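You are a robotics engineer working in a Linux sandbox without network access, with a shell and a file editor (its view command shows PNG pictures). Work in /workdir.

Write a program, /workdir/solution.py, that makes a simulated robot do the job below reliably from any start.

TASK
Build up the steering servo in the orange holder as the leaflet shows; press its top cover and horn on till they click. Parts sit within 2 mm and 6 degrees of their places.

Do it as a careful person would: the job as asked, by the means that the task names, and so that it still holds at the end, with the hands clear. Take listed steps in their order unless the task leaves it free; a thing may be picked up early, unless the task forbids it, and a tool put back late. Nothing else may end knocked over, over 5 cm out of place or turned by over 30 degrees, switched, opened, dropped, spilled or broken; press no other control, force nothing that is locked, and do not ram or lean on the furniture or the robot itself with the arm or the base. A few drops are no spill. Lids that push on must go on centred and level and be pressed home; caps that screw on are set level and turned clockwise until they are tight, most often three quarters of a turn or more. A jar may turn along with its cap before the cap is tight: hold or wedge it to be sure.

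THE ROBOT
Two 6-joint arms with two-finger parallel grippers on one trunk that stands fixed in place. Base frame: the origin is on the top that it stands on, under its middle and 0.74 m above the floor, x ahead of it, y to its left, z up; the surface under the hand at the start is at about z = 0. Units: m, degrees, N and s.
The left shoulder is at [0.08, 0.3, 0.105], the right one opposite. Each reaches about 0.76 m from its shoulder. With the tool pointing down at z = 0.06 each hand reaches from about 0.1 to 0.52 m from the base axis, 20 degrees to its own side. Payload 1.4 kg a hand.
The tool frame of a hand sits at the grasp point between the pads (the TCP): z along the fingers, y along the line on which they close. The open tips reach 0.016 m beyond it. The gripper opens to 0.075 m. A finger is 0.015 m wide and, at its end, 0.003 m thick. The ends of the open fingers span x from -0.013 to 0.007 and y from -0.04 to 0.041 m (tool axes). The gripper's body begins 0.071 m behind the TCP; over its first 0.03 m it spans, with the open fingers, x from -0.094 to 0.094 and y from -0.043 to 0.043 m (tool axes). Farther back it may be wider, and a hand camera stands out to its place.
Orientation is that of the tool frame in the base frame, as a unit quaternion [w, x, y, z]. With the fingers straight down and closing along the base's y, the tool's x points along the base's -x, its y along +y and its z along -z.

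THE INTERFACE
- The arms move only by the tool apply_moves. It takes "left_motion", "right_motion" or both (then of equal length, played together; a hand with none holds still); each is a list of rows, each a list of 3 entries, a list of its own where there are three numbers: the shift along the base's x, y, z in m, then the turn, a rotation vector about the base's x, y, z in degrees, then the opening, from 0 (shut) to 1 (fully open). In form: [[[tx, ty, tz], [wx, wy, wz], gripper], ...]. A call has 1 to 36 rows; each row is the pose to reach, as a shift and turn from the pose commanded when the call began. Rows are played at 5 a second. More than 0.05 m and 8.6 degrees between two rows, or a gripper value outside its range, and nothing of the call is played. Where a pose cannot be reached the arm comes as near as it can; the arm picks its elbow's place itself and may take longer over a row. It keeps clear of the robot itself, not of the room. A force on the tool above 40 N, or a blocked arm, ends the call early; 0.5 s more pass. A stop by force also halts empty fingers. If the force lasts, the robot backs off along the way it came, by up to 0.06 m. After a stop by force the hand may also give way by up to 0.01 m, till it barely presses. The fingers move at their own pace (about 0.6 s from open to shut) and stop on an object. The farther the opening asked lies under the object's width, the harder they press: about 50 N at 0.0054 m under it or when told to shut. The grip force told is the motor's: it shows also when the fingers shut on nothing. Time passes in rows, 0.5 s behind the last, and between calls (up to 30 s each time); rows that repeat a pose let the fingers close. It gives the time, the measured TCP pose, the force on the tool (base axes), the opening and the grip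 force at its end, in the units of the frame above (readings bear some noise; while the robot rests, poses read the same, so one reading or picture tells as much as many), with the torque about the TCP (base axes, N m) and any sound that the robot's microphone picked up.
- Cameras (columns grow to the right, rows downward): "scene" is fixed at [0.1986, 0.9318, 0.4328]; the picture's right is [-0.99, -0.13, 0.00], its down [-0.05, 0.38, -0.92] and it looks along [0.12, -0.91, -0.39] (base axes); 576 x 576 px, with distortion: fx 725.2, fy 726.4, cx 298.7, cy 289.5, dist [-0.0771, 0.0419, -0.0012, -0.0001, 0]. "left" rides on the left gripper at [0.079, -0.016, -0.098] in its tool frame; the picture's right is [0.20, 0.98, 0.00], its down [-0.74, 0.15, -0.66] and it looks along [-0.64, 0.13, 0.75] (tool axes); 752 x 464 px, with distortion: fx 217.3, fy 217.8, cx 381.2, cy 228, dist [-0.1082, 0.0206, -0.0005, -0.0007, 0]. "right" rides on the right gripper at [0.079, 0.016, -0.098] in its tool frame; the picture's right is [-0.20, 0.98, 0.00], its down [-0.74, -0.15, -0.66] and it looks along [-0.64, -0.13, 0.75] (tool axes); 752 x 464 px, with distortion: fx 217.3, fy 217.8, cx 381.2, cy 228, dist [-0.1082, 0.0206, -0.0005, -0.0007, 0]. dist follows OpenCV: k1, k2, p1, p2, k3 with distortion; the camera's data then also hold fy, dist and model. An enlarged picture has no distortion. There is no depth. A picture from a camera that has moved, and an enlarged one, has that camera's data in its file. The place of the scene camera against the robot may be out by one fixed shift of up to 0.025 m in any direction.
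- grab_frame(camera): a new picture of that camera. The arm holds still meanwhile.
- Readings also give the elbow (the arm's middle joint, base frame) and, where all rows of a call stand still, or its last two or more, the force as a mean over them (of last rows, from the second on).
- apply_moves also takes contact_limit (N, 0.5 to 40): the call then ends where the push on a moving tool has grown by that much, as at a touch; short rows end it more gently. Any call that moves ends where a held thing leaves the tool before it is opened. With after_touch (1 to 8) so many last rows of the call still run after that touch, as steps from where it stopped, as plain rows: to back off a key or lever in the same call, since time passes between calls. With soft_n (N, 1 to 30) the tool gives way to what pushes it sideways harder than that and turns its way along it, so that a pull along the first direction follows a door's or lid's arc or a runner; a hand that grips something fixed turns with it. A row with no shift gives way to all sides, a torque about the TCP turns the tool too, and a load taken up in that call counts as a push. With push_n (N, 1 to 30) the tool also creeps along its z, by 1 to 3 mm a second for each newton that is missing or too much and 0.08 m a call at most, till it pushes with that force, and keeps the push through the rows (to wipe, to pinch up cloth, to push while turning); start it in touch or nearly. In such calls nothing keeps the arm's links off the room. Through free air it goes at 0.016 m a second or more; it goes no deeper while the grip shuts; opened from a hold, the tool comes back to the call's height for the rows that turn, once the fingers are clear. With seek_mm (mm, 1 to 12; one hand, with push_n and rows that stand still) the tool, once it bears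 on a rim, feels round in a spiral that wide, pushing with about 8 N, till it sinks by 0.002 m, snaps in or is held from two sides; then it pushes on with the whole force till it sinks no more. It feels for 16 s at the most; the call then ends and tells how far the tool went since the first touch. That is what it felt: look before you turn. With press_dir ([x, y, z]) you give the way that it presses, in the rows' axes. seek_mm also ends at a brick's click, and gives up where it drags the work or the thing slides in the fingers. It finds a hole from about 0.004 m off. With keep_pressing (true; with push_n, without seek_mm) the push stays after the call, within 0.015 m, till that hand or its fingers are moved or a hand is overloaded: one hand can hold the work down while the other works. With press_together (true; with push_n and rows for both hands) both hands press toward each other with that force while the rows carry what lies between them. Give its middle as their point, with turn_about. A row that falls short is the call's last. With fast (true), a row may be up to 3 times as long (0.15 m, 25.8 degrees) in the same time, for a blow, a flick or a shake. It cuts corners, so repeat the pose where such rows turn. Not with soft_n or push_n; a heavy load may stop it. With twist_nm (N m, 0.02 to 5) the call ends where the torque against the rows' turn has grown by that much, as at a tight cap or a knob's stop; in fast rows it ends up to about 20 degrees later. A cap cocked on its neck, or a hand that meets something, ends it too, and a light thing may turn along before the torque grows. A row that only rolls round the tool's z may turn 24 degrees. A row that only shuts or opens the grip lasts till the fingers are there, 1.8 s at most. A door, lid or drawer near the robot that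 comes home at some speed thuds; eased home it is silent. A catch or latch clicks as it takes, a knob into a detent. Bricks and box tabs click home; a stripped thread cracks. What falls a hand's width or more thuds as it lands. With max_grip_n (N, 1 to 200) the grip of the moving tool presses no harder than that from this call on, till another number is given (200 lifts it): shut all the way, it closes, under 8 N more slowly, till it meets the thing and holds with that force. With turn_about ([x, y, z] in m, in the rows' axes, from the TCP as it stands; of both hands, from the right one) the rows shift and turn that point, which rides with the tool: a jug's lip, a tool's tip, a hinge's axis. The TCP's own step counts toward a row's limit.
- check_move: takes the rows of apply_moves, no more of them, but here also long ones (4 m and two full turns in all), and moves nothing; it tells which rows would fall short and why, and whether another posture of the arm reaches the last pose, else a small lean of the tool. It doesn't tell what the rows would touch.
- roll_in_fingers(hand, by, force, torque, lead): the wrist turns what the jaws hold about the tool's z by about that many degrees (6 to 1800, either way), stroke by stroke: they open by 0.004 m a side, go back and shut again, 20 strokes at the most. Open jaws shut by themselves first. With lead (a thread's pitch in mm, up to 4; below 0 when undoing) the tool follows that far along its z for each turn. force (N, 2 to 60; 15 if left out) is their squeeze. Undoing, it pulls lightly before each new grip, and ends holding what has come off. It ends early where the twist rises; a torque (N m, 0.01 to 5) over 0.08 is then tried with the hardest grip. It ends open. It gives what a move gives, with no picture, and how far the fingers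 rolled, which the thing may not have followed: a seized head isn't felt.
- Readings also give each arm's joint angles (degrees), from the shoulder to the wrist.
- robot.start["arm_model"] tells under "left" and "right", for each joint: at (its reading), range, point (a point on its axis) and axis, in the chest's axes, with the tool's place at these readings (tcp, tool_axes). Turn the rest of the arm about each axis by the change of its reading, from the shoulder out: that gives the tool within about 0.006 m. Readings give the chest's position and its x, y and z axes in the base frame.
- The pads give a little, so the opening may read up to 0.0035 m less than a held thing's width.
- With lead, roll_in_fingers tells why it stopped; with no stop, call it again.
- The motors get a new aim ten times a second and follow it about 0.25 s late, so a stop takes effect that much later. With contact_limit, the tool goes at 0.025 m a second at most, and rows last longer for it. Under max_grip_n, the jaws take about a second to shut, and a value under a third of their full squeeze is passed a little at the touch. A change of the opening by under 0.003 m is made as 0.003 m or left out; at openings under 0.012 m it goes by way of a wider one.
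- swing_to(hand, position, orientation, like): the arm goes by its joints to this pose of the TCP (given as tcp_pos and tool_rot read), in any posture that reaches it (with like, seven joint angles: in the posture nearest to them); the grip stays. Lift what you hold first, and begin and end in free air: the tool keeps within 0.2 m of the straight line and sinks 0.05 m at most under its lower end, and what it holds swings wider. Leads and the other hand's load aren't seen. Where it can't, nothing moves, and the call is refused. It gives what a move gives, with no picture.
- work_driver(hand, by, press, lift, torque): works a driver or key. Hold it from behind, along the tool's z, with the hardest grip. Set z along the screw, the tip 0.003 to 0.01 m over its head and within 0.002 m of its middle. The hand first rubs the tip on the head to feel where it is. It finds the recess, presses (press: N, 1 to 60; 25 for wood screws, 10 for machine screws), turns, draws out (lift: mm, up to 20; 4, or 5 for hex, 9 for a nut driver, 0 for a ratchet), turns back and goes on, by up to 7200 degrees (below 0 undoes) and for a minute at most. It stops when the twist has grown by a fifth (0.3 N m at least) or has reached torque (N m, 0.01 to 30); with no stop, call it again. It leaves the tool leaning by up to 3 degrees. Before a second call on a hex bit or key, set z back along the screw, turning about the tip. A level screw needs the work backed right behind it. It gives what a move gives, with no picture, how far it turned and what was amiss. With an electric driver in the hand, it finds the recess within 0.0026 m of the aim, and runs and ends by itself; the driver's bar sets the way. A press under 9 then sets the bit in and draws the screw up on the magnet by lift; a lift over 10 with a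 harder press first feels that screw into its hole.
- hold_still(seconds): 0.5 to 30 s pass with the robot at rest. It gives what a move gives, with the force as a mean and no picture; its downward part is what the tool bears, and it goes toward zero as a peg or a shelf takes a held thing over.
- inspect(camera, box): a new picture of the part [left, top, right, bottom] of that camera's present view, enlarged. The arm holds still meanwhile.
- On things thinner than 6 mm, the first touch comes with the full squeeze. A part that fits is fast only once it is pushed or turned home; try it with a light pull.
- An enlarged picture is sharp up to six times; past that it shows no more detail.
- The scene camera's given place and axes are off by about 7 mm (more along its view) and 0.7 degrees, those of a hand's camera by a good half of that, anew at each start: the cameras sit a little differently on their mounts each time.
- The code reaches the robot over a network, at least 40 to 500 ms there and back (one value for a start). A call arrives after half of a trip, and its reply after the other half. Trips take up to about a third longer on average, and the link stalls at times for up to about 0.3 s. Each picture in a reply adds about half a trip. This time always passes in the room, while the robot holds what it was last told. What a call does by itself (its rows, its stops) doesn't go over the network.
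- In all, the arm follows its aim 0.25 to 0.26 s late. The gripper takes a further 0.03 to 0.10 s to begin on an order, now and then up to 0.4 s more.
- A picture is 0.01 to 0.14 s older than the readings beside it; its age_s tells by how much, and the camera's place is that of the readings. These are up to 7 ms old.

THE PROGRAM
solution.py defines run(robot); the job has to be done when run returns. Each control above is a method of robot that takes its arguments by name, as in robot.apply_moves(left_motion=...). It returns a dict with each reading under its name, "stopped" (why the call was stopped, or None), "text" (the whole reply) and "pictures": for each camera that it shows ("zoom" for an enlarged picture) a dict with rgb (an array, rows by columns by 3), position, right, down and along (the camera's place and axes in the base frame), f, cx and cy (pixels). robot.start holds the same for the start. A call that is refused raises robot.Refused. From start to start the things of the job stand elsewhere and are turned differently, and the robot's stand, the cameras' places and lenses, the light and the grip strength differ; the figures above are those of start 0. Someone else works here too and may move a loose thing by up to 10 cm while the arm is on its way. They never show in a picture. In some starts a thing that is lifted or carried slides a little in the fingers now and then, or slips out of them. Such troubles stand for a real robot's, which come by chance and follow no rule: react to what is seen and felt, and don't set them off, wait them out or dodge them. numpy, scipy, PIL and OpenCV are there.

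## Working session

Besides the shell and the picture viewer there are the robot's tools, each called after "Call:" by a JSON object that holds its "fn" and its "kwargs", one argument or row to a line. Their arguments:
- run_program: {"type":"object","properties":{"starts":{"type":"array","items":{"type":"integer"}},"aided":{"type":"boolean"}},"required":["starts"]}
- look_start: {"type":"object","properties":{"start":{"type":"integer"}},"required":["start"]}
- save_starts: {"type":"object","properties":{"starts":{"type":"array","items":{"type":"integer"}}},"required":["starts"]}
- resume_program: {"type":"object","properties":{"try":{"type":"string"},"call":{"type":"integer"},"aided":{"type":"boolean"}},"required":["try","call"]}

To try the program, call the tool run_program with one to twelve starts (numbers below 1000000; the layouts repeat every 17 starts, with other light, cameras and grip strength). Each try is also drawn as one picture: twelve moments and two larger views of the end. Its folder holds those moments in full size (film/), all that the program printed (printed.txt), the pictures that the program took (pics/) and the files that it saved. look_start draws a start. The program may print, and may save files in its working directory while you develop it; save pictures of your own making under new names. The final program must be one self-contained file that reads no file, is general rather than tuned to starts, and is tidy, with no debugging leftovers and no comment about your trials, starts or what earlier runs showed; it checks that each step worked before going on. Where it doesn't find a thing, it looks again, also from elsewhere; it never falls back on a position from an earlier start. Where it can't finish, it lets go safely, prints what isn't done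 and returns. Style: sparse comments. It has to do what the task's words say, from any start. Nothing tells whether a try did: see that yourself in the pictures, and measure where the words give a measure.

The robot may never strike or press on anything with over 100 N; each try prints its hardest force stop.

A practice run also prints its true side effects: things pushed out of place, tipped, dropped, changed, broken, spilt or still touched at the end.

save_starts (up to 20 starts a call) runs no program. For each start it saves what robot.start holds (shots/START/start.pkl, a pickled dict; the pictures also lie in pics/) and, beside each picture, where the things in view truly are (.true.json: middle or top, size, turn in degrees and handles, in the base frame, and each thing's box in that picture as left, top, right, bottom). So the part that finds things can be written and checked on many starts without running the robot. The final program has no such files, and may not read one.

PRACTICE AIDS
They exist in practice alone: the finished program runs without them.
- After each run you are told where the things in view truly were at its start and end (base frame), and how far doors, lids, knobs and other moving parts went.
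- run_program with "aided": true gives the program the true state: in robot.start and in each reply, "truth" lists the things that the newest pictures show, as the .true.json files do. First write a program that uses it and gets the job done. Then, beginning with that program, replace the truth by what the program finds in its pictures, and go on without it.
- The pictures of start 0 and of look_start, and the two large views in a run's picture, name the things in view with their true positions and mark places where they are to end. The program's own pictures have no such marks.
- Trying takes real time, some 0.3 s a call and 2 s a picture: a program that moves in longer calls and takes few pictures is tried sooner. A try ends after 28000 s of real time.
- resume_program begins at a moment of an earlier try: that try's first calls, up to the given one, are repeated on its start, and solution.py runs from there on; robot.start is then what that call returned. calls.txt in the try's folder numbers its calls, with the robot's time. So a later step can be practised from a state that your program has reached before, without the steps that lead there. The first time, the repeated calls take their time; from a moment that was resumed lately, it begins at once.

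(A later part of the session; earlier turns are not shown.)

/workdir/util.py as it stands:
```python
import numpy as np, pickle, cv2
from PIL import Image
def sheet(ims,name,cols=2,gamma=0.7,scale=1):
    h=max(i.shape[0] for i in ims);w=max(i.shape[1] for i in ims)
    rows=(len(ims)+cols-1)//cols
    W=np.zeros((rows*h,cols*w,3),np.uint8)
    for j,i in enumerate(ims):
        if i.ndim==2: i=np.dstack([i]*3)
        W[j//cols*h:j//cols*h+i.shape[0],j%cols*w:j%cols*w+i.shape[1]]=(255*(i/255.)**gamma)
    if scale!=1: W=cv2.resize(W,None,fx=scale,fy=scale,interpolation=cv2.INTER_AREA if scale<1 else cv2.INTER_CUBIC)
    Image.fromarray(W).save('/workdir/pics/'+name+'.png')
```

View /workdir/pics/a.png

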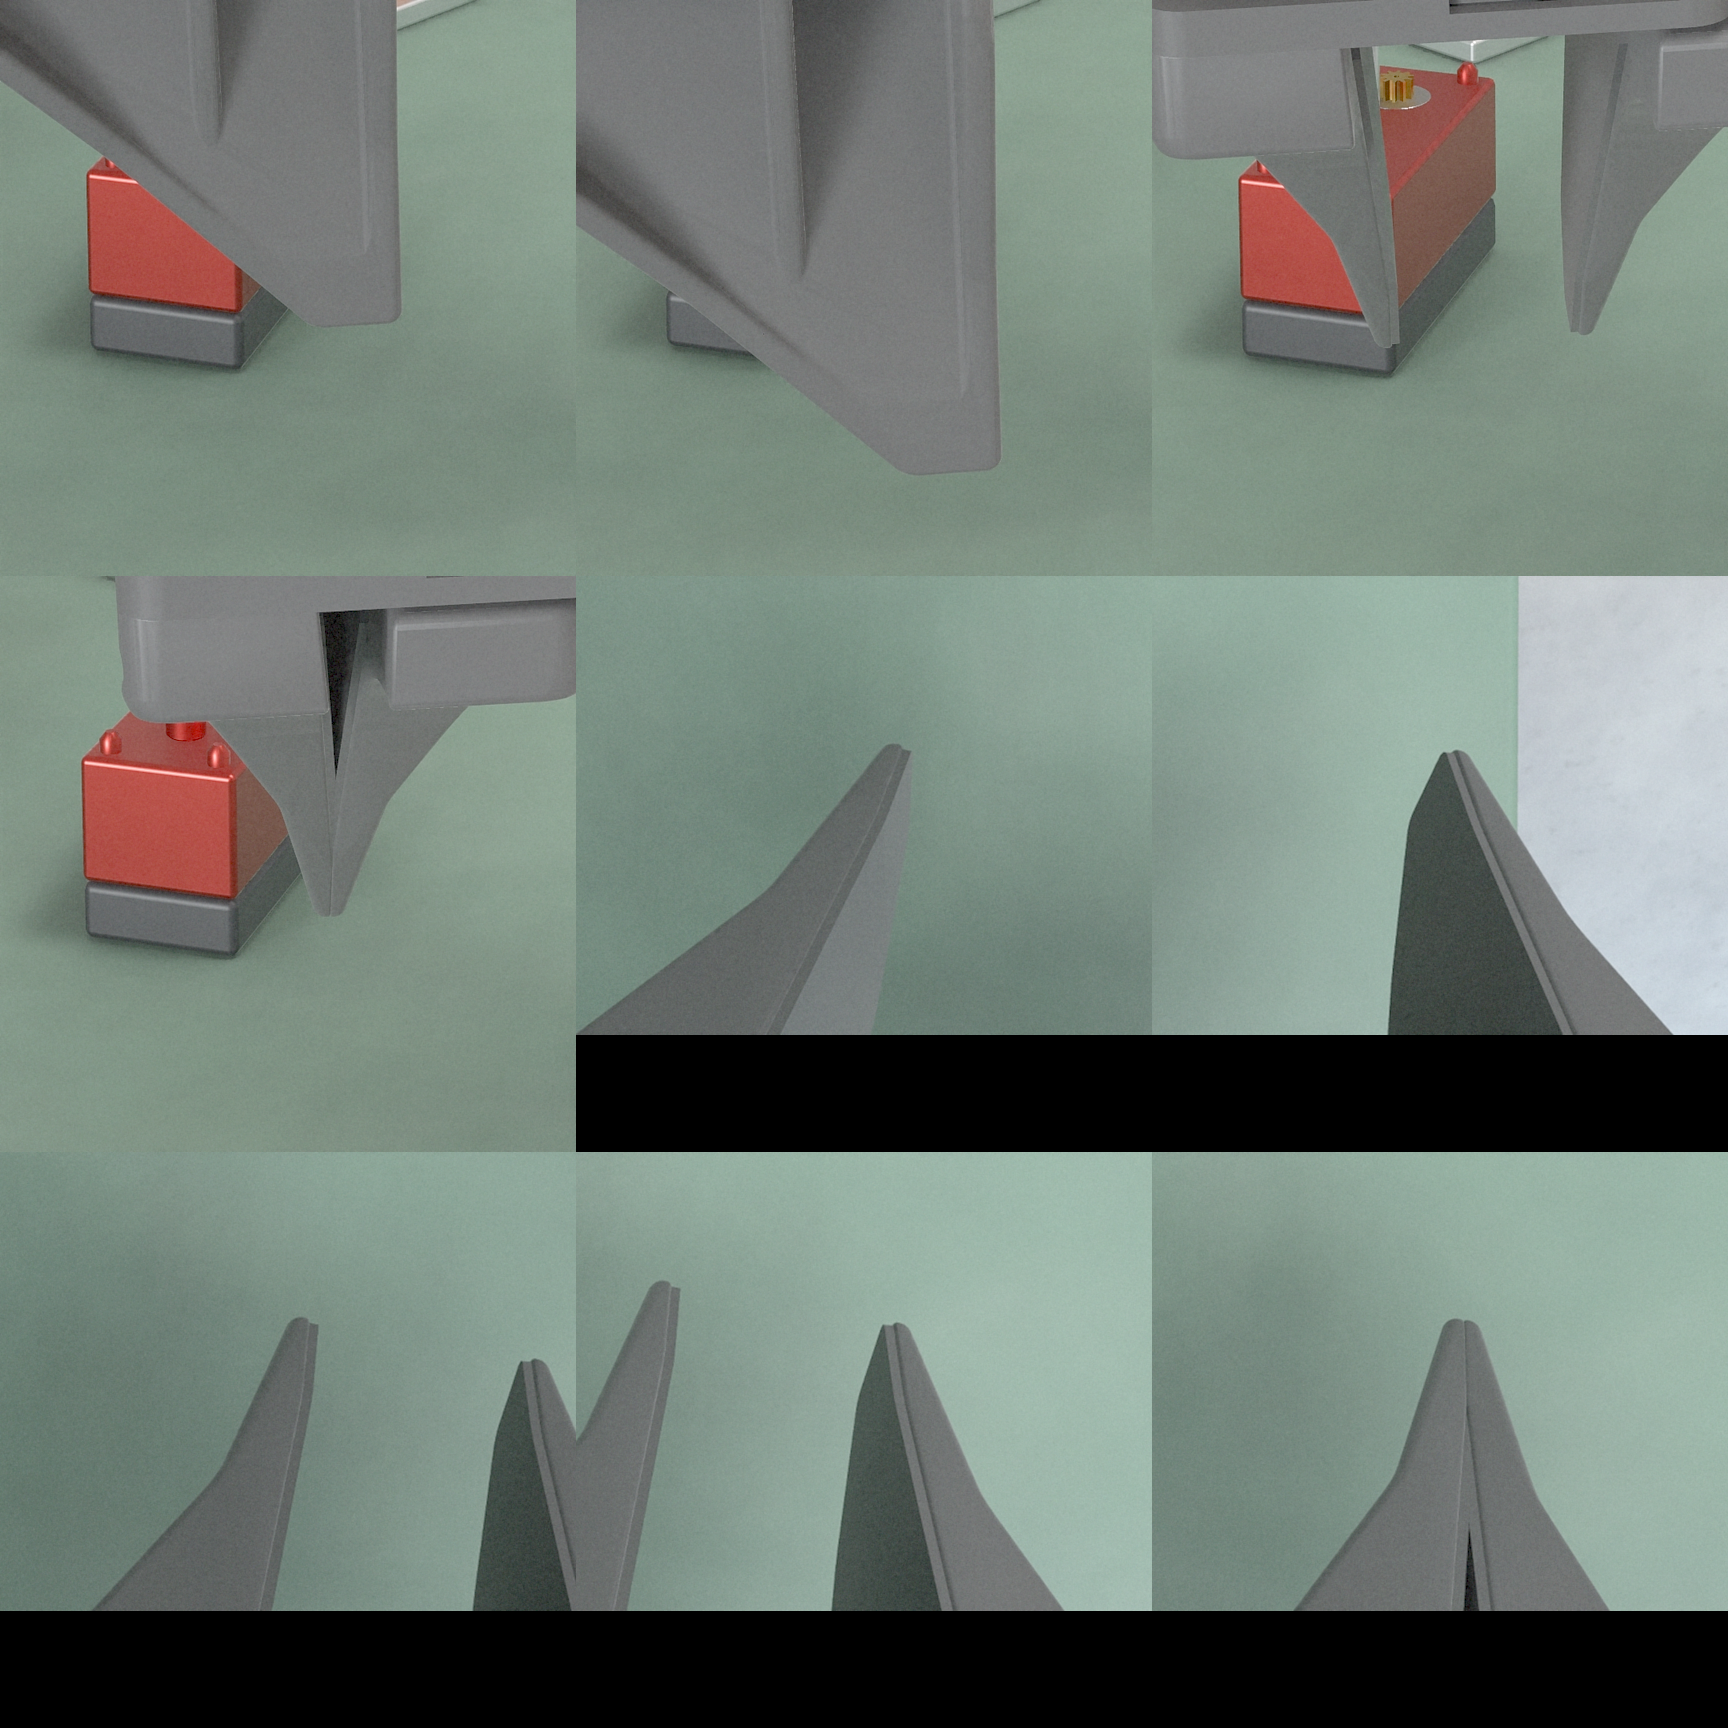

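```bash
cd /workdir; cat > m1.py <<'E'
import json,numpy as np
np.set_printoptions(precision=1,suppress=True)
def cam(i):
    c=json.load(open(f'runs/002_start12/pics/{i:03d}_zoom.json'));return c
def bp(c,u,v,z):
    d=np.array(c['right'])*(u-c['cx'])/c['f']+np.array(c['down'])*(v-c['cy'])/c['f']+c['along'];p=np.array(c['position'])*1e3
    return p+d*(z-p[2])/d[2]
c=cam(13)
pl=np.array([bp(c,u-576,v,5) for u,v in((857,93),(1058,402),(800,525),(610,203))]);C=pl.mean(0)
ex=pl[1]+pl[2]-pl[0]-pl[3];ex/=np.linalg.norm(ex);ey=np.cross([0,0,1],ex)
loc=lambda P:np.array([(P-C)@ex,(P-C)@ey]).T
print(C,np.degrees(np.arctan2(ex[1],ex[0])));print(loc(pl))
print('screws',loc(np.array([bp(c,u-576,v,6) for u,v in((847,113),(1025,387),(807,492),(639,206))])))
print('bot',loc(np.array([bp(c,u-576,v,5) for u,v in((960,362),(820,429))])))
for z in(19,21,23):print('top',z,loc(np.array([bp(c,u-576,v,z) for u,v in((832,132),(957,327),(815,394),(693,194))])).ravel())
print('inner bottom',loc(np.array([bp(c,829-576,188,5)])),'inner top',loc(np.array([bp(c,825-576,155,19),bp(c,934-576,324,19),bp(c,820-576,378,19),bp(c,717-576,206,19)])))
print('text',loc(np.array([bp(c,u-576,v,5) for u,v in((676,254),(711,321),(743,367),(782,436))])))
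c=cam(14)
for z in (38,):
  top=np.array([bp(c,u-1152,v,z) for u,v in((1243,256),(1560,213),(1560,343),(1240,386))]);C=top.mean(0)
  ex=top[0]+top[3]-top[1]-top[2];ex/=np.linalg.norm(ex);ey=np.cross([0,0,1],ex)
  print(C,np.degrees(np.arctan2(ex[1],ex[0])),loc(top).ravel())
  print('disc',loc(np.array([bp(c,u-1152,v,z) for u,v in((1441,290),(1509,283),(1475,287))])).ravel())
  print('pins',loc(np.array([bp(c,u-1152,v,z) for u,v in((1404,298),(1321,309))])).ravel())
  for h in(17,19,21):print('tips',h,loc(np.array([bp(c,u-1152,v,z+h) for u,v in((1385,247),(1301,258))])).ravel())
  print('studs',loc(np.array([bp(c,u-1152,v,z+1) for u,v in((1262,267),(1535,230),(1536,322),(1260,361))])).ravel())
  print('bottom',loc(np.array([bp(c,u-1152,v,0) for u,v in((1278,469),(1588,426))])).ravel(),[loc(bp(c,1268-1152,445,h)) for h in (8,10,12)])
c=cam(15)
top=np.array([bp(c,u,v-576,28) for u,v in((199,723),(345,741),(298,1022),(142,1003))]);C=top.mean(0)
ex=top[2]+top[3]-top[1]-top[0];ex/=np.linalg.norm(ex);ey=np.cross([0,0,1],ex)
print(C,np.degrees(np.arctan2(ex[1],ex[0])),loc(top).ravel())
print('ring',loc(np.array([bp(c,u,v-576,29) for u,v in((167,937),(296,938),(188,937),(275,937),(208,937),(254,937))])).ravel())
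E
python3 m1.py
python3 -c "
import pickle,numpy as np,cv2
for s in range(0,17):
    d=pickle.load(open(f'shots/{s}/start.pkl','rb'));o=[]
    for c in('scene','left','right'):
        im=d['pictures'][c]['rgb'].reshape(-1,3).astype(float)
        m=(im[:,1]>im[:,0]*1.15)&(im[:,1]>im[:,2]*1.05)
        o.append(np.median(im[m],0) if m.sum()>500 else None)
    print(s,*o)
"
```

```text
[314.   95.3   5. ] -135.14287739700023
[[-61.8  39.6]
 [ 62.7  39.3]
 [ 61.4 -39.3]
 [-62.3 -39.6]]
screws [[-55.9  33.5]
 [ 54.3  33.5]
 [ 53.7 -33.3]
 [-56.4 -33. ]]
bot [[ 37.3  22. ]
 [ 37.  -21.2]]
top 19 [-42.6  23.3  35.2  23.2  34.8 -20.2 -43.  -20.4]
top 21 [-41.2  22.8  36.4  22.7  36.  -20.6 -41.6 -20.8]
top 23 [-39.8  22.3  37.7  22.2  37.3 -21.  -40.2 -21.2]
inner bottom [[-34.9  17.1]] inner top [[-36.3  17.9]
 [ 31.1  18.2]
 [ 30.9 -16.7]
 [-35.8 -16.3]]
text [[-36.4 -30.7]
 [-10.5 -31.9]
 [  7.9 -30.7]
 [ 33.7 -31.2]]
[166.2 168.1  38. ] 113.02488641880282 [ 33.2 -15.4 -33.4 -15.5 -32.8  15.5  33.   15.4]
disc [ -8.2  -0.8 -22.4  -0.3 -15.3  -0.4]
pins [-0.6 -0.1 16.7 -0.1]
tips 17 [ 0.1 -2.8 17.3 -2.9]
tips 19 [-0.3 -1.6 16.8 -1.7]
tips 21 [-0.7 -0.4 16.4 -0.5]
studs [ 28.9 -11.5 -28.2 -11.6 -28.1  10.4  28.8  10.7]
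bottom [ 33.4  15.2 -32.5  15.2] [array([33.8, 13.5]), array([33.3, 14.6]), array([32.9, 15.7])]
[204.8 -13.3  28. ] -173.68112298110756 [-32.8 -15.8 -32.7  15.8  32.6  16.1  32.9 -16.1]
ring [ 18.1 -13.5  14.7  12.8  17.5  -9.2  15.    8.5  16.9  -5.2  15.6   4.2]
0 [72. 92. 75.] [72. 87. 70.] [65. 80. 64.]
1 [75. 97. 81.] [61. 81. 70.] [43. 55. 44.]
2 [66. 85. 70.] [59. 78. 68.] [69. 87. 73.]
3 [66. 84. 70.] [ 76. 100.  87.] [62. 79. 65.]
4 [ 81. 101.  82.] [ 83. 103.  89.] [70. 83. 66.]
5 [61. 80. 65.] [69. 88. 74.] [73. 89. 74.]
6 [61. 80. 66.] [68. 89. 73.] [74. 90. 74.]
7 [72. 97. 86.] [65. 85. 76.] [65. 86. 75.]
8 [72. 97. 82.] [72. 92. 79.] [ 78. 104.  92.]
9 [63. 82. 65.] [68. 88. 70.] [66. 85. 69.]
10 [70. 88. 76.] [ 80. 107.  95.] [70. 90. 78.]
11 [67. 85. 71.] [72. 90. 78.] [47. 61. 50.]
12 [58. 78. 66.] [74. 91. 76.] [51. 68. 54.]
13 [56. 76. 63.] [64. 85. 69.] [73. 92. 79.]
14 [58. 76. 66.] [58. 76. 69.] [51. 69. 60.]
15 [63. 82. 71.] [63. 81. 72.] [45. 59. 49.]
16 [77. 90. 74.] [69. 90. 78.] [50. 67. 55.]
```

```bash
cd /workdir; cat > vis.py <<'E'
import numpy as np, cv2
from scipy.spatial.transform import Rotation
from scipy.ndimage import gaussian_filter1d

def frame(R=None, p=(0, 0, 0)):
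    T = np.eye(4)
    if R is not None:
        T[:3, :3] = R
    T[:3, 3] = p
    return T
def rot(v):
    return Rotation.from_rotvec(v, degrees=True).as_matrix()
def rotvec(R):
    return Rotation.from_matrix(R).as_rotvec(degrees=True)
def flat(x, y, z=0, yaw=0):
    return frame(rot([0, 0, yaw]), (x, y, z))
def nudge(T, d):
    return T @ frame(rot(d[3:6]), d[:3])
def carry(T, P):
    return np.asarray(P, float) @ T[:3, :3].T + T[:3, 3]
inv = np.linalg.inv

class Shot:
    def __init__(self, pic):
        self.rgb = pic['rgb']
        self.h, self.w = self.rgb.shape[:2]
        self.f = np.array([pic['f'], pic.get('fy', pic['f'])])
        self.c = np.array([pic['cx'], pic['cy']])
        self.dist = pic.get('dist')
        self.told = frame(np.array([pic['right'], pic['down'], pic['along']]).T, np.array(pic['position']) * 1e3)
        im = cv2.GaussianBlur(self.rgb.astype(np.float32), (0, 0), 0.7)
        r, g, b = im[..., 0], im[..., 1], im[..., 2]
        s = r + g + b + 30
        self.ch = np.dstack([np.log(s), (r - g) / s, (g - b) / s])
        self.hidden = []
    def project(self, T, P):
        C = carry(T, P)
        x = C[..., :2] / np.maximum(C[..., 2:], 1.0)
        if self.dist is not None:
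            k1, k2, p1, p2, _ = self.dist
            r2 = np.minimum((x * x).sum(-1, keepdims=True), 6)
            xy = 2 * x[..., :1] * x[..., 1:]
            x = x * (1 + k1 * r2 + k2 * r2 * r2) + xy * [p1, p2] + (r2 + 2 * x * x) * [p2, p1]
        return x * self.f + self.c

def ring(r, z, x=0, y=0, n=48):
    a = np.arange(n) * 2 * np.pi / n
    return np.c_[x + r * np.cos(a), y + r * np.sin(a), np.full(n, float(z))]
def drum(r, z0, z1, x=0, y=0):
    return np.r_[ring(r, z0, x, y), ring(r, z1, x, y)]
def rect(a, b, z, r=0.01, x=0, y=0):
    t = np.radians(np.linspace(0, 90, 5))
    out = []
    for k, (sx, sy) in enumerate(((1, 1), (-1, 1), (-1, -1), (1, -1))):
        u = t + k * np.pi / 2
        out.append(np.c_[x + sx * (a - r) + r * np.cos(u), y + sy * (b - r) + r * np.sin(u), np.full(5, float(z))])
    return np.concatenate(out)
def box(a, b, z0, z1, r=0.01, bevel=0.0, x=0, y=0):
    t = np.radians([0, 30, 60, 90]) if bevel else [0]
    out = []
    for u in t:
        i, d = bevel * (1 - np.cos(u)), bevel * (1 - np.sin(u))
        out += [rect(a - i, b - i, z, max(r - i, 0.01), x, y) for z in (z0 + d, z1 - d)]
    return np.concatenate(out)

class Piece:
    """A convex solid or flat mark; cue weighs (brightness, red-green, green-blue) from outside to inside."""
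    def __init__(self, P, cue=None, either=False, hides=True, teeth=0, weight=1.0, name=''):
        self.P, self.cue, self.either, self.hides, self.teeth, self.weight, self.name = P, cue, either, hides, teeth, weight, name

def inside(poly, uv, margin):
    e = np.roll(poly, -1, 0) - poly
    n = np.c_[e[:, 1], -e[:, 0]] / (np.linalg.norm(e, axis=1)[:, None] + 1e-9)
    return (uv @ n.T - (n * poly).sum(1)).max(1) < margin

def hull(shot, T, P):
    uv = shot.project(T, P)
    i = cv2.convexHull(np.clip(uv, -2e4, 2e4).astype(np.float32), returnPoints=False).ravel()
    return i, uv[i]

def outline(shot, T, model, step=5, margin=3):
    covers, out = list(shot.hidden), []
    for k, piece in enumerate(model):
        i, poly = hull(shot, T, piece.P)
        if piece.cue is not None and len(i) > 2:
            e = np.roll(poly, -1, 0) - poly
            L = np.linalg.norm(e, axis=1)
            S = np.r_[0, np.cumsum(L)]
            n = int(np.clip(S[-1] / step, 12, 500))
            s = (np.arange(n) + 0.5) * S[-1] / n
            j = np.searchsorted(S, s) - 1
            t = ((s - S[j]) / L[j])[:, None]
            a, b = i[j], np.roll(i, -1)[j]
            X = piece.P[a] * (1 - t) + piece.P[b] * t
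            uv = shot.project(T, X)
            N = np.c_[e[j, 1], -e[j, 0]] / L[j, None]
            ok = (uv > 4).all(1) & (uv < [shot.w - 5, shot.h - 5]).all(1)
            for c in covers:
                ok &= ~inside(c, uv, margin)
            if ok.any():
                out.append(dict(piece=piece, k=k, X=X[ok], uv=uv[ok], N=N[ok], a=a[ok], b=b[ok], t=t[ok]))
        if piece.hides and len(i) > 2:
            covers.append(poly)
    return out

def response(shot, o, reach, scale):
    piece, uv, N = o['piece'], o['uv'], o['N']
    half = max(2.0, 0.6 * piece.teeth * scale)
    along = np.linspace(-half, half, int(min(2 * half + 1, 15)))
    across = np.arange(-reach - 3, reach + 4)
    Tn = np.c_[-N[:, 1], N[:, 0]]
    g = uv[:, None, None] + Tn[:, None, None] * along[None, :, None, None] + N[:, None, None] * across[None, None, :, None]
    g = g.reshape(len(uv), -1, 2).astype(np.float32)
    v = cv2.remap(shot.ch, g[..., 0], g[..., 1], cv2.INTER_LINEAR, borderMode=cv2.BORDER_REPLICATE) @ np.float32(piece.cue)
    v = v.reshape(len(uv), len(along), -1)
    v = v.max(1) if piece.teeth else v.mean(1)
    d = -gaussian_filter1d(v, 1.0, axis=1, order=1)[:, 2:-2]
    return np.abs(d) if piece.either else d

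def seek_edges(shot, T, model, reach, step=5):
    outs = outline(shot, T, model, step)
    for o in outs:
        scale = shot.f[0] / carry(T, o['X'])[:, 2].mean()
        d = response(shot, o, reach, scale)
        off = np.arange(-reach, reach + 1)
        mid = d[:, 1:-1]
        peak = (mid >= d[:, :-2]) & (mid > d[:, 2:])
        score = np.where(peak, np.maximum(mid, 0) ** 0.5, 0) * np.exp(-0.5 * (off / (0.8 * reach)) ** 2)
        j = score.argmax(1)
        r = np.arange(len(j))
        a, b, c = d[r, j], d[r, j + 1], d[r, j + 2]
        o['off'] = off[j] + np.clip(0.5 * (a - c) / np.minimum(a - 2 * b + c, -1e-9), -0.5, 0.5)
        o['w'] = np.clip((b - 0.008) / 0.03, 0, 1) * (score[r, j] > 0) * o['piece'].weight
    return outs

def fit(shot, T, model, sigma, reaches=(12, 8, 5, 3, 3), prior=None):
    prior = T if prior is None else prior
    sigma = np.array(sigma, float)
    for reach in reaches:
        outs = seek_edges(shot, T, model, reach)
        if not outs:
            return T, 0.0, outs
        X, N, uv, off, w0 = (np.concatenate([o[k] for o in outs]) for k in ('X', 'N', 'uv', 'off', 'w'))
        J = np.array([((shot.project(nudge(T, d), X) - uv) * N).sum(1) for d in np.eye(6) * 0.01]).T / 0.01
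        D = inv(prior) @ T
        e = np.r_[D[:3, 3], rotvec(D[:3, :3])]
        x = np.zeros(6)
        for c in np.geomspace(reach, max(reach / 4, 0.7), 6):
            w = w0 / (1 + ((off - J @ x) / c) ** 2) ** 2 / (2 * c) ** 2
            x = np.linalg.solve(J.T @ (J * w[:, None]) + np.diag(sigma ** -2), J.T @ (w * off) - e / sigma ** 2)
        T = nudge(T, x)
    good = (np.abs(off - J @ x) < 1.5) & (w0 > 0.1)
    return T, good.mean(), outs

def slide(shot, Ts, model, reach):
    """The best of the poses Ts, each also shifted across the picture by up to reach pixels."""
    k = max(1.0, reach / 14)
    key = (round(k, 1))
    ch = cv2.GaussianBlur(shot.ch, (0, 0), 0.7 * k)
    gx, gy = (cv2.Sobel(ch, cv2.CV_32F, *a) * k / 8 for a in ((1, 0), (0, 1)))
    s = np.arange(-reach, reach + 0.1, k)
    S = np.stack(np.meshgrid(s, s), -1).reshape(-1, 2)
    best = (-1, None)
    for T in Ts:
        total, n = np.zeros(len(S)), 0
        for o in outline(shot, T, model, 4 * k):
            g = (o['uv'][:, None] + S).astype(np.float32)
            cue = np.float32(o['piece'].cue)
            d = -sum((cv2.remap(a, g[..., 0], g[..., 1], cv2.INTER_LINEAR) @ cue) * o['N'][:, i, None] for i, a in enumerate((gx, gy)))
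            d = np.abs(d) * 0.5 if o['piece'].either else d
            total += np.tanh(d / 0.08).sum(0) * o['piece'].weight
            n += len(d) * o['piece'].weight
        j = total.argmax()
        if total[j] / (n + 20) > best[0]:
            centre = carry(T, model[-1].P.mean(0))
            best = (total[j] / (n + 20), frame(None, np.r_[S[j] / shot.f * centre[2], 0]) @ T)
    return best
E
cat > dev.py <<'E'
from vis import *
from util import *
from scipy.optimize import least_squares
np.set_printoptions(precision=2,suppress=True,linewidth=170)
def q2R(q): return Rotation.from_quat([q[1],q[2],q[3],q[0]]).as_matrix()
def tool(r,h='left'): return frame(q2R(r[h+'_tool_rot']),np.array(r[h+'_tcp_pos'])*1e3)
def draw(shot,T,model,crop=True,S=1):
    im=(255*(shot.rgb/255.)**.7).astype(np.uint8)
    im=cv2.resize(im,None,fx=S,fy=S,interpolation=cv2.INTER_CUBIC)
    outs=seek_edges(shot,T,model,3)
    for o in outs:
        for uv,off,w in zip(o['uv'],o['off'],o['w']):
            c=(0,255,255) if abs(off)<1.5 and w>.1 else (255,0,255)
            cv2.circle(im,tuple(np.round(((uv+.5)*S-.5)*16).astype(int)),12,c,-1,cv2.LINE_AA,4)
    for p in shot.hidden: cv2.polylines(im,[np.int32(p*S)],True,(255,255,0))
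    if crop and outs:
        uv=np.concatenate([o['uv'] for o in outs])*S;a=np.maximum(uv.min(0)-15,0).astype(int);b=(uv.max(0)+15).astype(int)
        im=im[a[1]:b[1],a[0]:b[0]]
    return im
def fitsize(im,n):
    s=n/max(im.shape[:2]);return cv2.resize(im,None,fx=s,fy=s,interpolation=cv2.INTER_AREA if s<1 else cv2.INTER_CUBIC)
def finger(side,gap):
    P=[(x,side*(gap/2+y),z) for x,y,z in ((8,0,17),(-4,0,17),(8,4,17),(-4,4,17),(8,0,-40),(8,28,-40),(-60,0,-40),(-60,20,-40))]
    return np.array(P,float)
def bundle(views,mk,dims,free,reaches=(6,4,3,2,2),sig=3):
    dims=dict(dims);d0=np.array([dims[k] for k in free]);Ts=[T for s,T in views]
    for reach in reaches:
        M=mk(dims);n=len(free);Ms=[mk({**dims,k:dims[k]+.01}) for k in free]
        Js=[];offs=[];ws=[];names=[]
        for v,(s,_) in enumerate(views):
            T=Ts[v]
            for o in seek_edges(s,T,M,reach,3):
                J=np.zeros((len(o['X']),n+6*len(views)))
                for i,m in enumerate(Ms):
                    P=m[o['k']].P;J[:,i]=((s.project(T,P[o['a']]*(1-o['t'])+P[o['b']]*o['t'])-o['uv'])*o['N']).sum(1)/.01
                for i,d in enumerate(np.eye(6)*.01): J[:,n+6*v+i]=((s.project(nudge(T,d),o['X'])-o['uv'])*o['N']).sum(1)/.01
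                Js.append(J);offs.append(o['off']);ws.append(o['w']);names+= [o['piece'].name or str(o['k'])]*len(J)
        J=np.concatenate(Js);off=np.concatenate(offs);w0=np.concatenate(ws);x=np.zeros(J.shape[1]);names=np.array(names)
        pr=np.r_[np.full(n,1/sig**2),np.full(6*len(views),1/9.)];e=np.r_[np.array([dims[k] for k in free])-d0,np.zeros(6*len(views))]
        for c in np.geomspace(reach,max(reach/4,.6),8):
            w=w0/(1+((off-J@x)/c)**2)**2/c**2;H=J.T@(J*w[:,None])+np.diag(pr);x=np.linalg.solve(H,J.T@(w*off)-pr*e)
        for i,k in enumerate(free): dims[k]+=x[i]
        Ts=[nudge(T,x[n+6*v:n+6*v+6]) for v,T in enumerate(Ts)]
    sd=np.sqrt(np.diag(np.linalg.inv(H)))
    print(' '.join(f'{k}={dims[k]:.2f}({sd[i]:.2f})' for i,k in enumerate(free)))
    r=off-J@x
    print(' '.join(f'{k}:{np.mean((abs(r[names==k])<1.2)&(w0[names==k]>.1)):.2f}/{np.median(abs(r[names==k])):.2f}' for k in np.unique(names)))
    return dims,Ts
E
cat > b1.py <<'E'
from dev import *
L=pickle.load(open('runs/005_start0/exp2.pkl','rb'))
def mk(d):
    m=[Piece(box(d['fa'],d['fb'],d['pz'],d['fz']),(0,1.5,1.5),name='frame',hides=False),
       Piece(rect(d['fa'],d['fb'],d['fz']),(1,0,0),either=True,name='ftop',weight=.5,hides=False),Piece(box(d['fa'],d['fb'],d['pz'],d['fz']))]
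    m+=[Piece(np.r_[ring(d['sr'],d['pz'],sx*d['sx'],sy*d['sy']),ring(d['sr2'],d['pz']+d['sh'],sx*d['sx'],sy*d['sy'])],(-1,0,0),name='screw') for sx in(-1,1) for sy in(-1,1)]
    m+=[Piece(box(d['pa'],d['pb'],0,d['pz'],.8,.8),(.3,3,-1.5),name='plate')]
    return m
D=dict(fa=38.7,fb=21.7,fz=23,pz=5,pa=62.5,pb=39.5,sx=55,sy=33.3,sr=3.2,sr2=2,sh=2)
V=[];ims=[]
for i in range(9,20,2):
    s=Shot(L[i][2]);Tt=tool(L[i][1]);s.hidden=[hull(s,inv(s.told)@Tt,finger(k,75))[1] for k in(-1,1)]
    Ts=[inv(s.told)@flat(325,110,z,y) for y in range(-140,-110,4) for z in(-10,0,10)]
    sc,T=slide(s,Ts,mk(D),80);T,q,_=fit(s,T,mk(D),[20,20,20,5,5,10],(20,14,10,7,5,3));print(sc,q)
    V.append((s,T))
D,Ts=bundle(V,mk,D,['fb','fz','pz','pa','pb','sx','sy','sr','sh'])
for (s,_),T,i in zip(V,Ts,range(9,20,2)):
    W=s.told@T;print(W[:3,3],rotvec(W[:3,:3]@rot([0,0,126])),L[i][1]['left_joint angles'])
sheet([fitsize(draw(s,T,mk(D),S=2),500) for (s,_),T in zip(V,Ts)],'a',3,1)
E
python3 b1.py
```

```text
0.6132364744815425 0.9285714285714286
0.3993490337159472 0.9592760180995475
0.48703552063628935 0.856
0.4580938185724849 0.9681908548707754
0.41974767217818504 0.9556962025316456
0.48045834106207747 0.7158836689038032
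fb=21.62(0.02) fz=19.44(0.03) pz=1.40(0.03) pa=62.44(0.03) pb=40.09(0.02) sx=55.47(0.03) sy=33.20(0.03) sr=3.26(0.02) sh=1.46(0.09)
frame:1.00/0.15 ftop:0.93/0.16 plate:0.97/0.08 screw:0.87/0.36
[315.64  83.38   4.44] [-2.99 -2.07 -7.63] [34.3, 21.4, 0.0, 91.3, 67.4, 89.9, -1.7]
[324.33  87.49   7.15] [-2.48 -2.4  -7.5 ] [26.7, 12.7, 0.0, 102.4, 64.2, 90.4, 76.8]
[312.27  87.26   5.84] [-3.13 -1.57 -7.68] [41.8, 12.9, 0.0, 102.1, 64.5, 90.0, -78.0]
[320.73  83.08   8.66] [-3.24 -2.36 -7.67] [34.2, 7.7, 0.0, 107.5, 52.0, 98.4, 33.2]
[314.96  85.56   8.43] [-3.22 -1.6  -7.85] [33.8, 8.8, 0.0, 106.2, 54.3, 78.8, -45.4]
[316.72  83.72  14.47] [-3.52 -2.07 -8.21] [34.0, -9.4, 0.0, 130.0, 23.9, 89.0, -1.7]
```

View /workdir/pics/a.png

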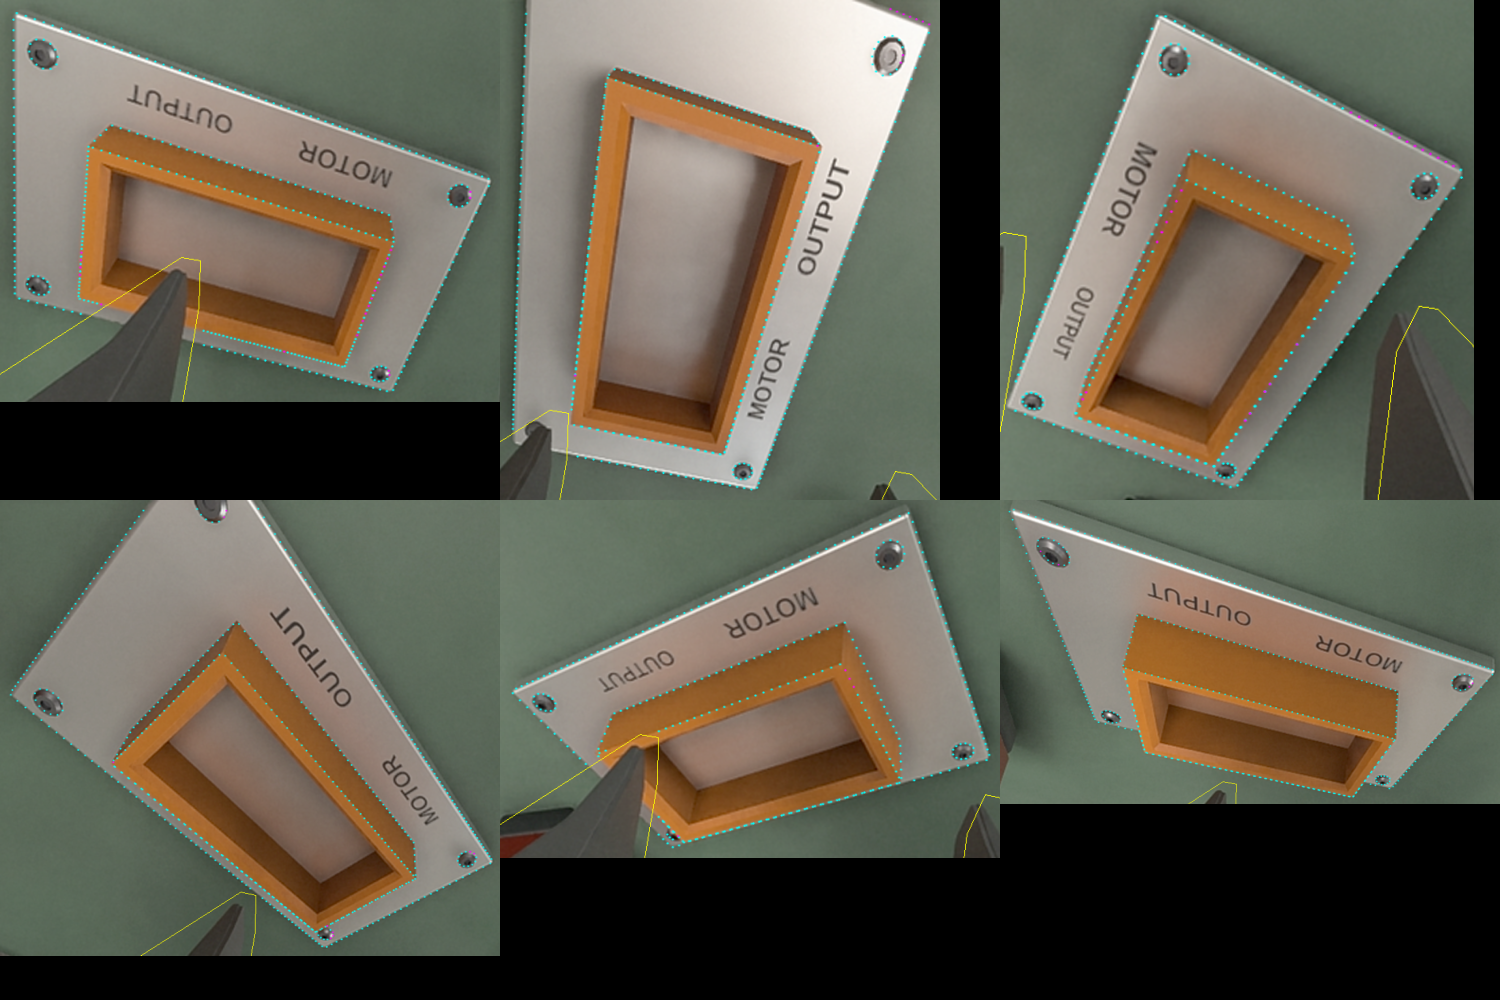

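```bash
cd /workdir; cat > b2.py <<'E'
from dev import *
L=pickle.load(open('runs/005_start0/exp2.pkl','rb'))
ERR=frame(rot([-3,-2,0]))
def get(idx,mk,D,X,yaws,reach=110,zs=(-8,0,8)):
    V=[]
    for i in idx:
        s=Shot(L[i][2]);Tt=tool(L[i][1]);s.hidden=[hull(s,inv(s.told)@Tt,finger(k,75)+[-1,-3,0])[1] for k in(-1,1)]
        Ts=[inv(s.told)@flat(X[0]-8,X[1]-12,z+8,0)@ERR@flat(0,0,0,y) for y in yaws for z in zs]
        sc,T=slide(s,Ts,mk(D),reach);T,q,_=fit(s,T,mk(D),[20,20,20,1,1,10],(16,10,7,5,3));print(i,round(sc,2),round(q,2),end='; ')
        V.append((s,T))
    print();return V
def case(d):
    z=d['z']
    m=[Piece(np.r_[drum(d['r1'],z,z+d['h1']-1.5,d['x1']),ring(d['r1']*.5,z+d['h1'],d['x1'])],(0,-2,0),name='pin1'),
       Piece(np.r_[drum(d['r2'],z+5,z+d['h2']-1.5,d['x2']),ring(d['r2']*.5,z+d['h2'],d['x2'])],(0,-2,0),name='pin2'),
       Piece(drum(3.6,z,z+5,d['xd'])),
       Piece(ring(d['rd'],z,d['xd']),(0,-2,0),name='disc')]
    m+=[Piece(drum(2,z,z+4,sx*28.5,sy*11)) for sx in(-1,1) for sy in(-1,1)]
    m+=[Piece(box(d['a'],d['b'],d['zb'],z,d['r'],.7),(0,2,0),name='red'),Piece(box(d['a'],d['b'],0,d['zb'],d['r'],.7),(-.5,0,-1),name='base')]
    return m
D=dict(a=33,b=16,z=38,zb=10,r=1.5,xd=-15.5,rd=7,x1=-.5,r1=1.5,h1=21,x2=16.5,r2=2,h2=21)
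V=get(range(20,24),case,D,(268,-6),range(115,135,3))
D,Ts=bundle(V,case,D,[k for k in D if k!='a'])
ims=[fitsize(draw(s,T,case(D),S=2),400) for (s,_),T in zip(V,Ts)]
def cover(d):
    z=d['z']
    return [Piece(ring(d['rh'],z,d['x']),(-1,0,0),name='hole',hides=False),Piece(ring(d['ri'],z,d['x']),(0,-2,0),name='ri',hides=False),Piece(ring(d['ro'],z,d['x']),(0,2,0),name='ro',hides=False),
      *[Piece(box(d['ta'],d['tb'],d['t0'],d['t1'],.7,.5,x=sx*(42-d['ta']))) for sx in(-1,1)],
      Piece(box(d['a'],d['b'],0,z,d['r'],d['bev']),(-.3,4,-3),name='body')]
D=dict(a=33,b=16,z=29,r=3,bev=1.5,x=16.5,rh=4.7,ri=9,ro=13,ta=4.5,tb=12,t0=4,t1=7)
V=get(range(24,28),cover,D,(221,-107),range(48,66,3))
D,Ts=bundle(V,cover,D,['b','z','r','bev','x','rh','ri','ro'])
ims+=[fitsize(draw(s,T,cover(D),S=2),400) for (s,_),T in zip(V,Ts)]
def horn(d):
    return [Piece(ring(d['rh'],11),(-1,0,0),name='hole',hides=False),*[Piece(ring(d['rs'],11,d['rp']*np.cos(a),d['rp']*np.sin(a)),(-1,0,0),name='holes',hides=False) for a in np.arange(8)*np.pi/4],
       Piece(drum(d['r'],d['z0'],11),(0,-1,-1.5),name='disc')]
D=dict(r=14,z0=6.5,rh=3.8,rs=1.3,rp=10.5)
V=get(range(28,32),horn,D,(324,209),range(-91,-46,4),170)
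D,Ts=bundle(V,horn,D,['z0','rh','rs','rp'])
for (s,_),T in zip(V,Ts): print(rotvec((s.told@T)[:3,:3]))
ims+=[fitsize(draw(s,T,horn(D),S=2),400) for (s,_),T in zip(V,Ts)]
sheet(ims,'a',4,1)
E
python3 b2.py
```

```text
20 0.69 0.93; 21 0.73 0.72; 22 0.71 0.76; 23 0.62 0.82; 
b=15.84(0.01) z=37.64(0.10) zb=11.47(0.05) r=1.18(0.08) xd=-15.83(0.03) rd=7.30(0.02) x1=-1.32(0.05) r1=1.62(0.02) h1=21.31(0.16) x2=15.96(0.06) r2=2.12(0.02) h2=21.48(0.14)
base:0.95/0.18 disc:1.00/0.27 pin1:0.75/0.44 pin2:0.83/0.22 red:0.99/0.16
24 0.72 0.97; 25 0.74 0.96; 26 0.72 0.97; 27 0.74 0.74; 
b=15.97(0.02) z=30.58(0.09) r=3.99(0.08) bev=2.31(0.09) x=15.98(0.03) rh=4.64(0.02) ri=9.00(0.02) ro=13.04(0.02)
body:0.98/0.12 hole:0.98/0.12 ri:1.00/0.12 ro:0.99/0.13
28 0.7 0.9; 29 0.71 0.96; 30 0.76 0.92; 31 0.82 0.94; 
z0=6.15(0.02) rh=3.75(0.01) rs=1.22(0.01) rp=10.58(0.01)
disc:0.95/0.12 hole:0.92/0.30 holes:0.97/0.24
[ -0.91  -3.09 -67.95]
[ -0.33  -3.53 -67.86]
[ -1.25  -2.97 -68.22]
[ -0.95  -4.01 -68.81]
```

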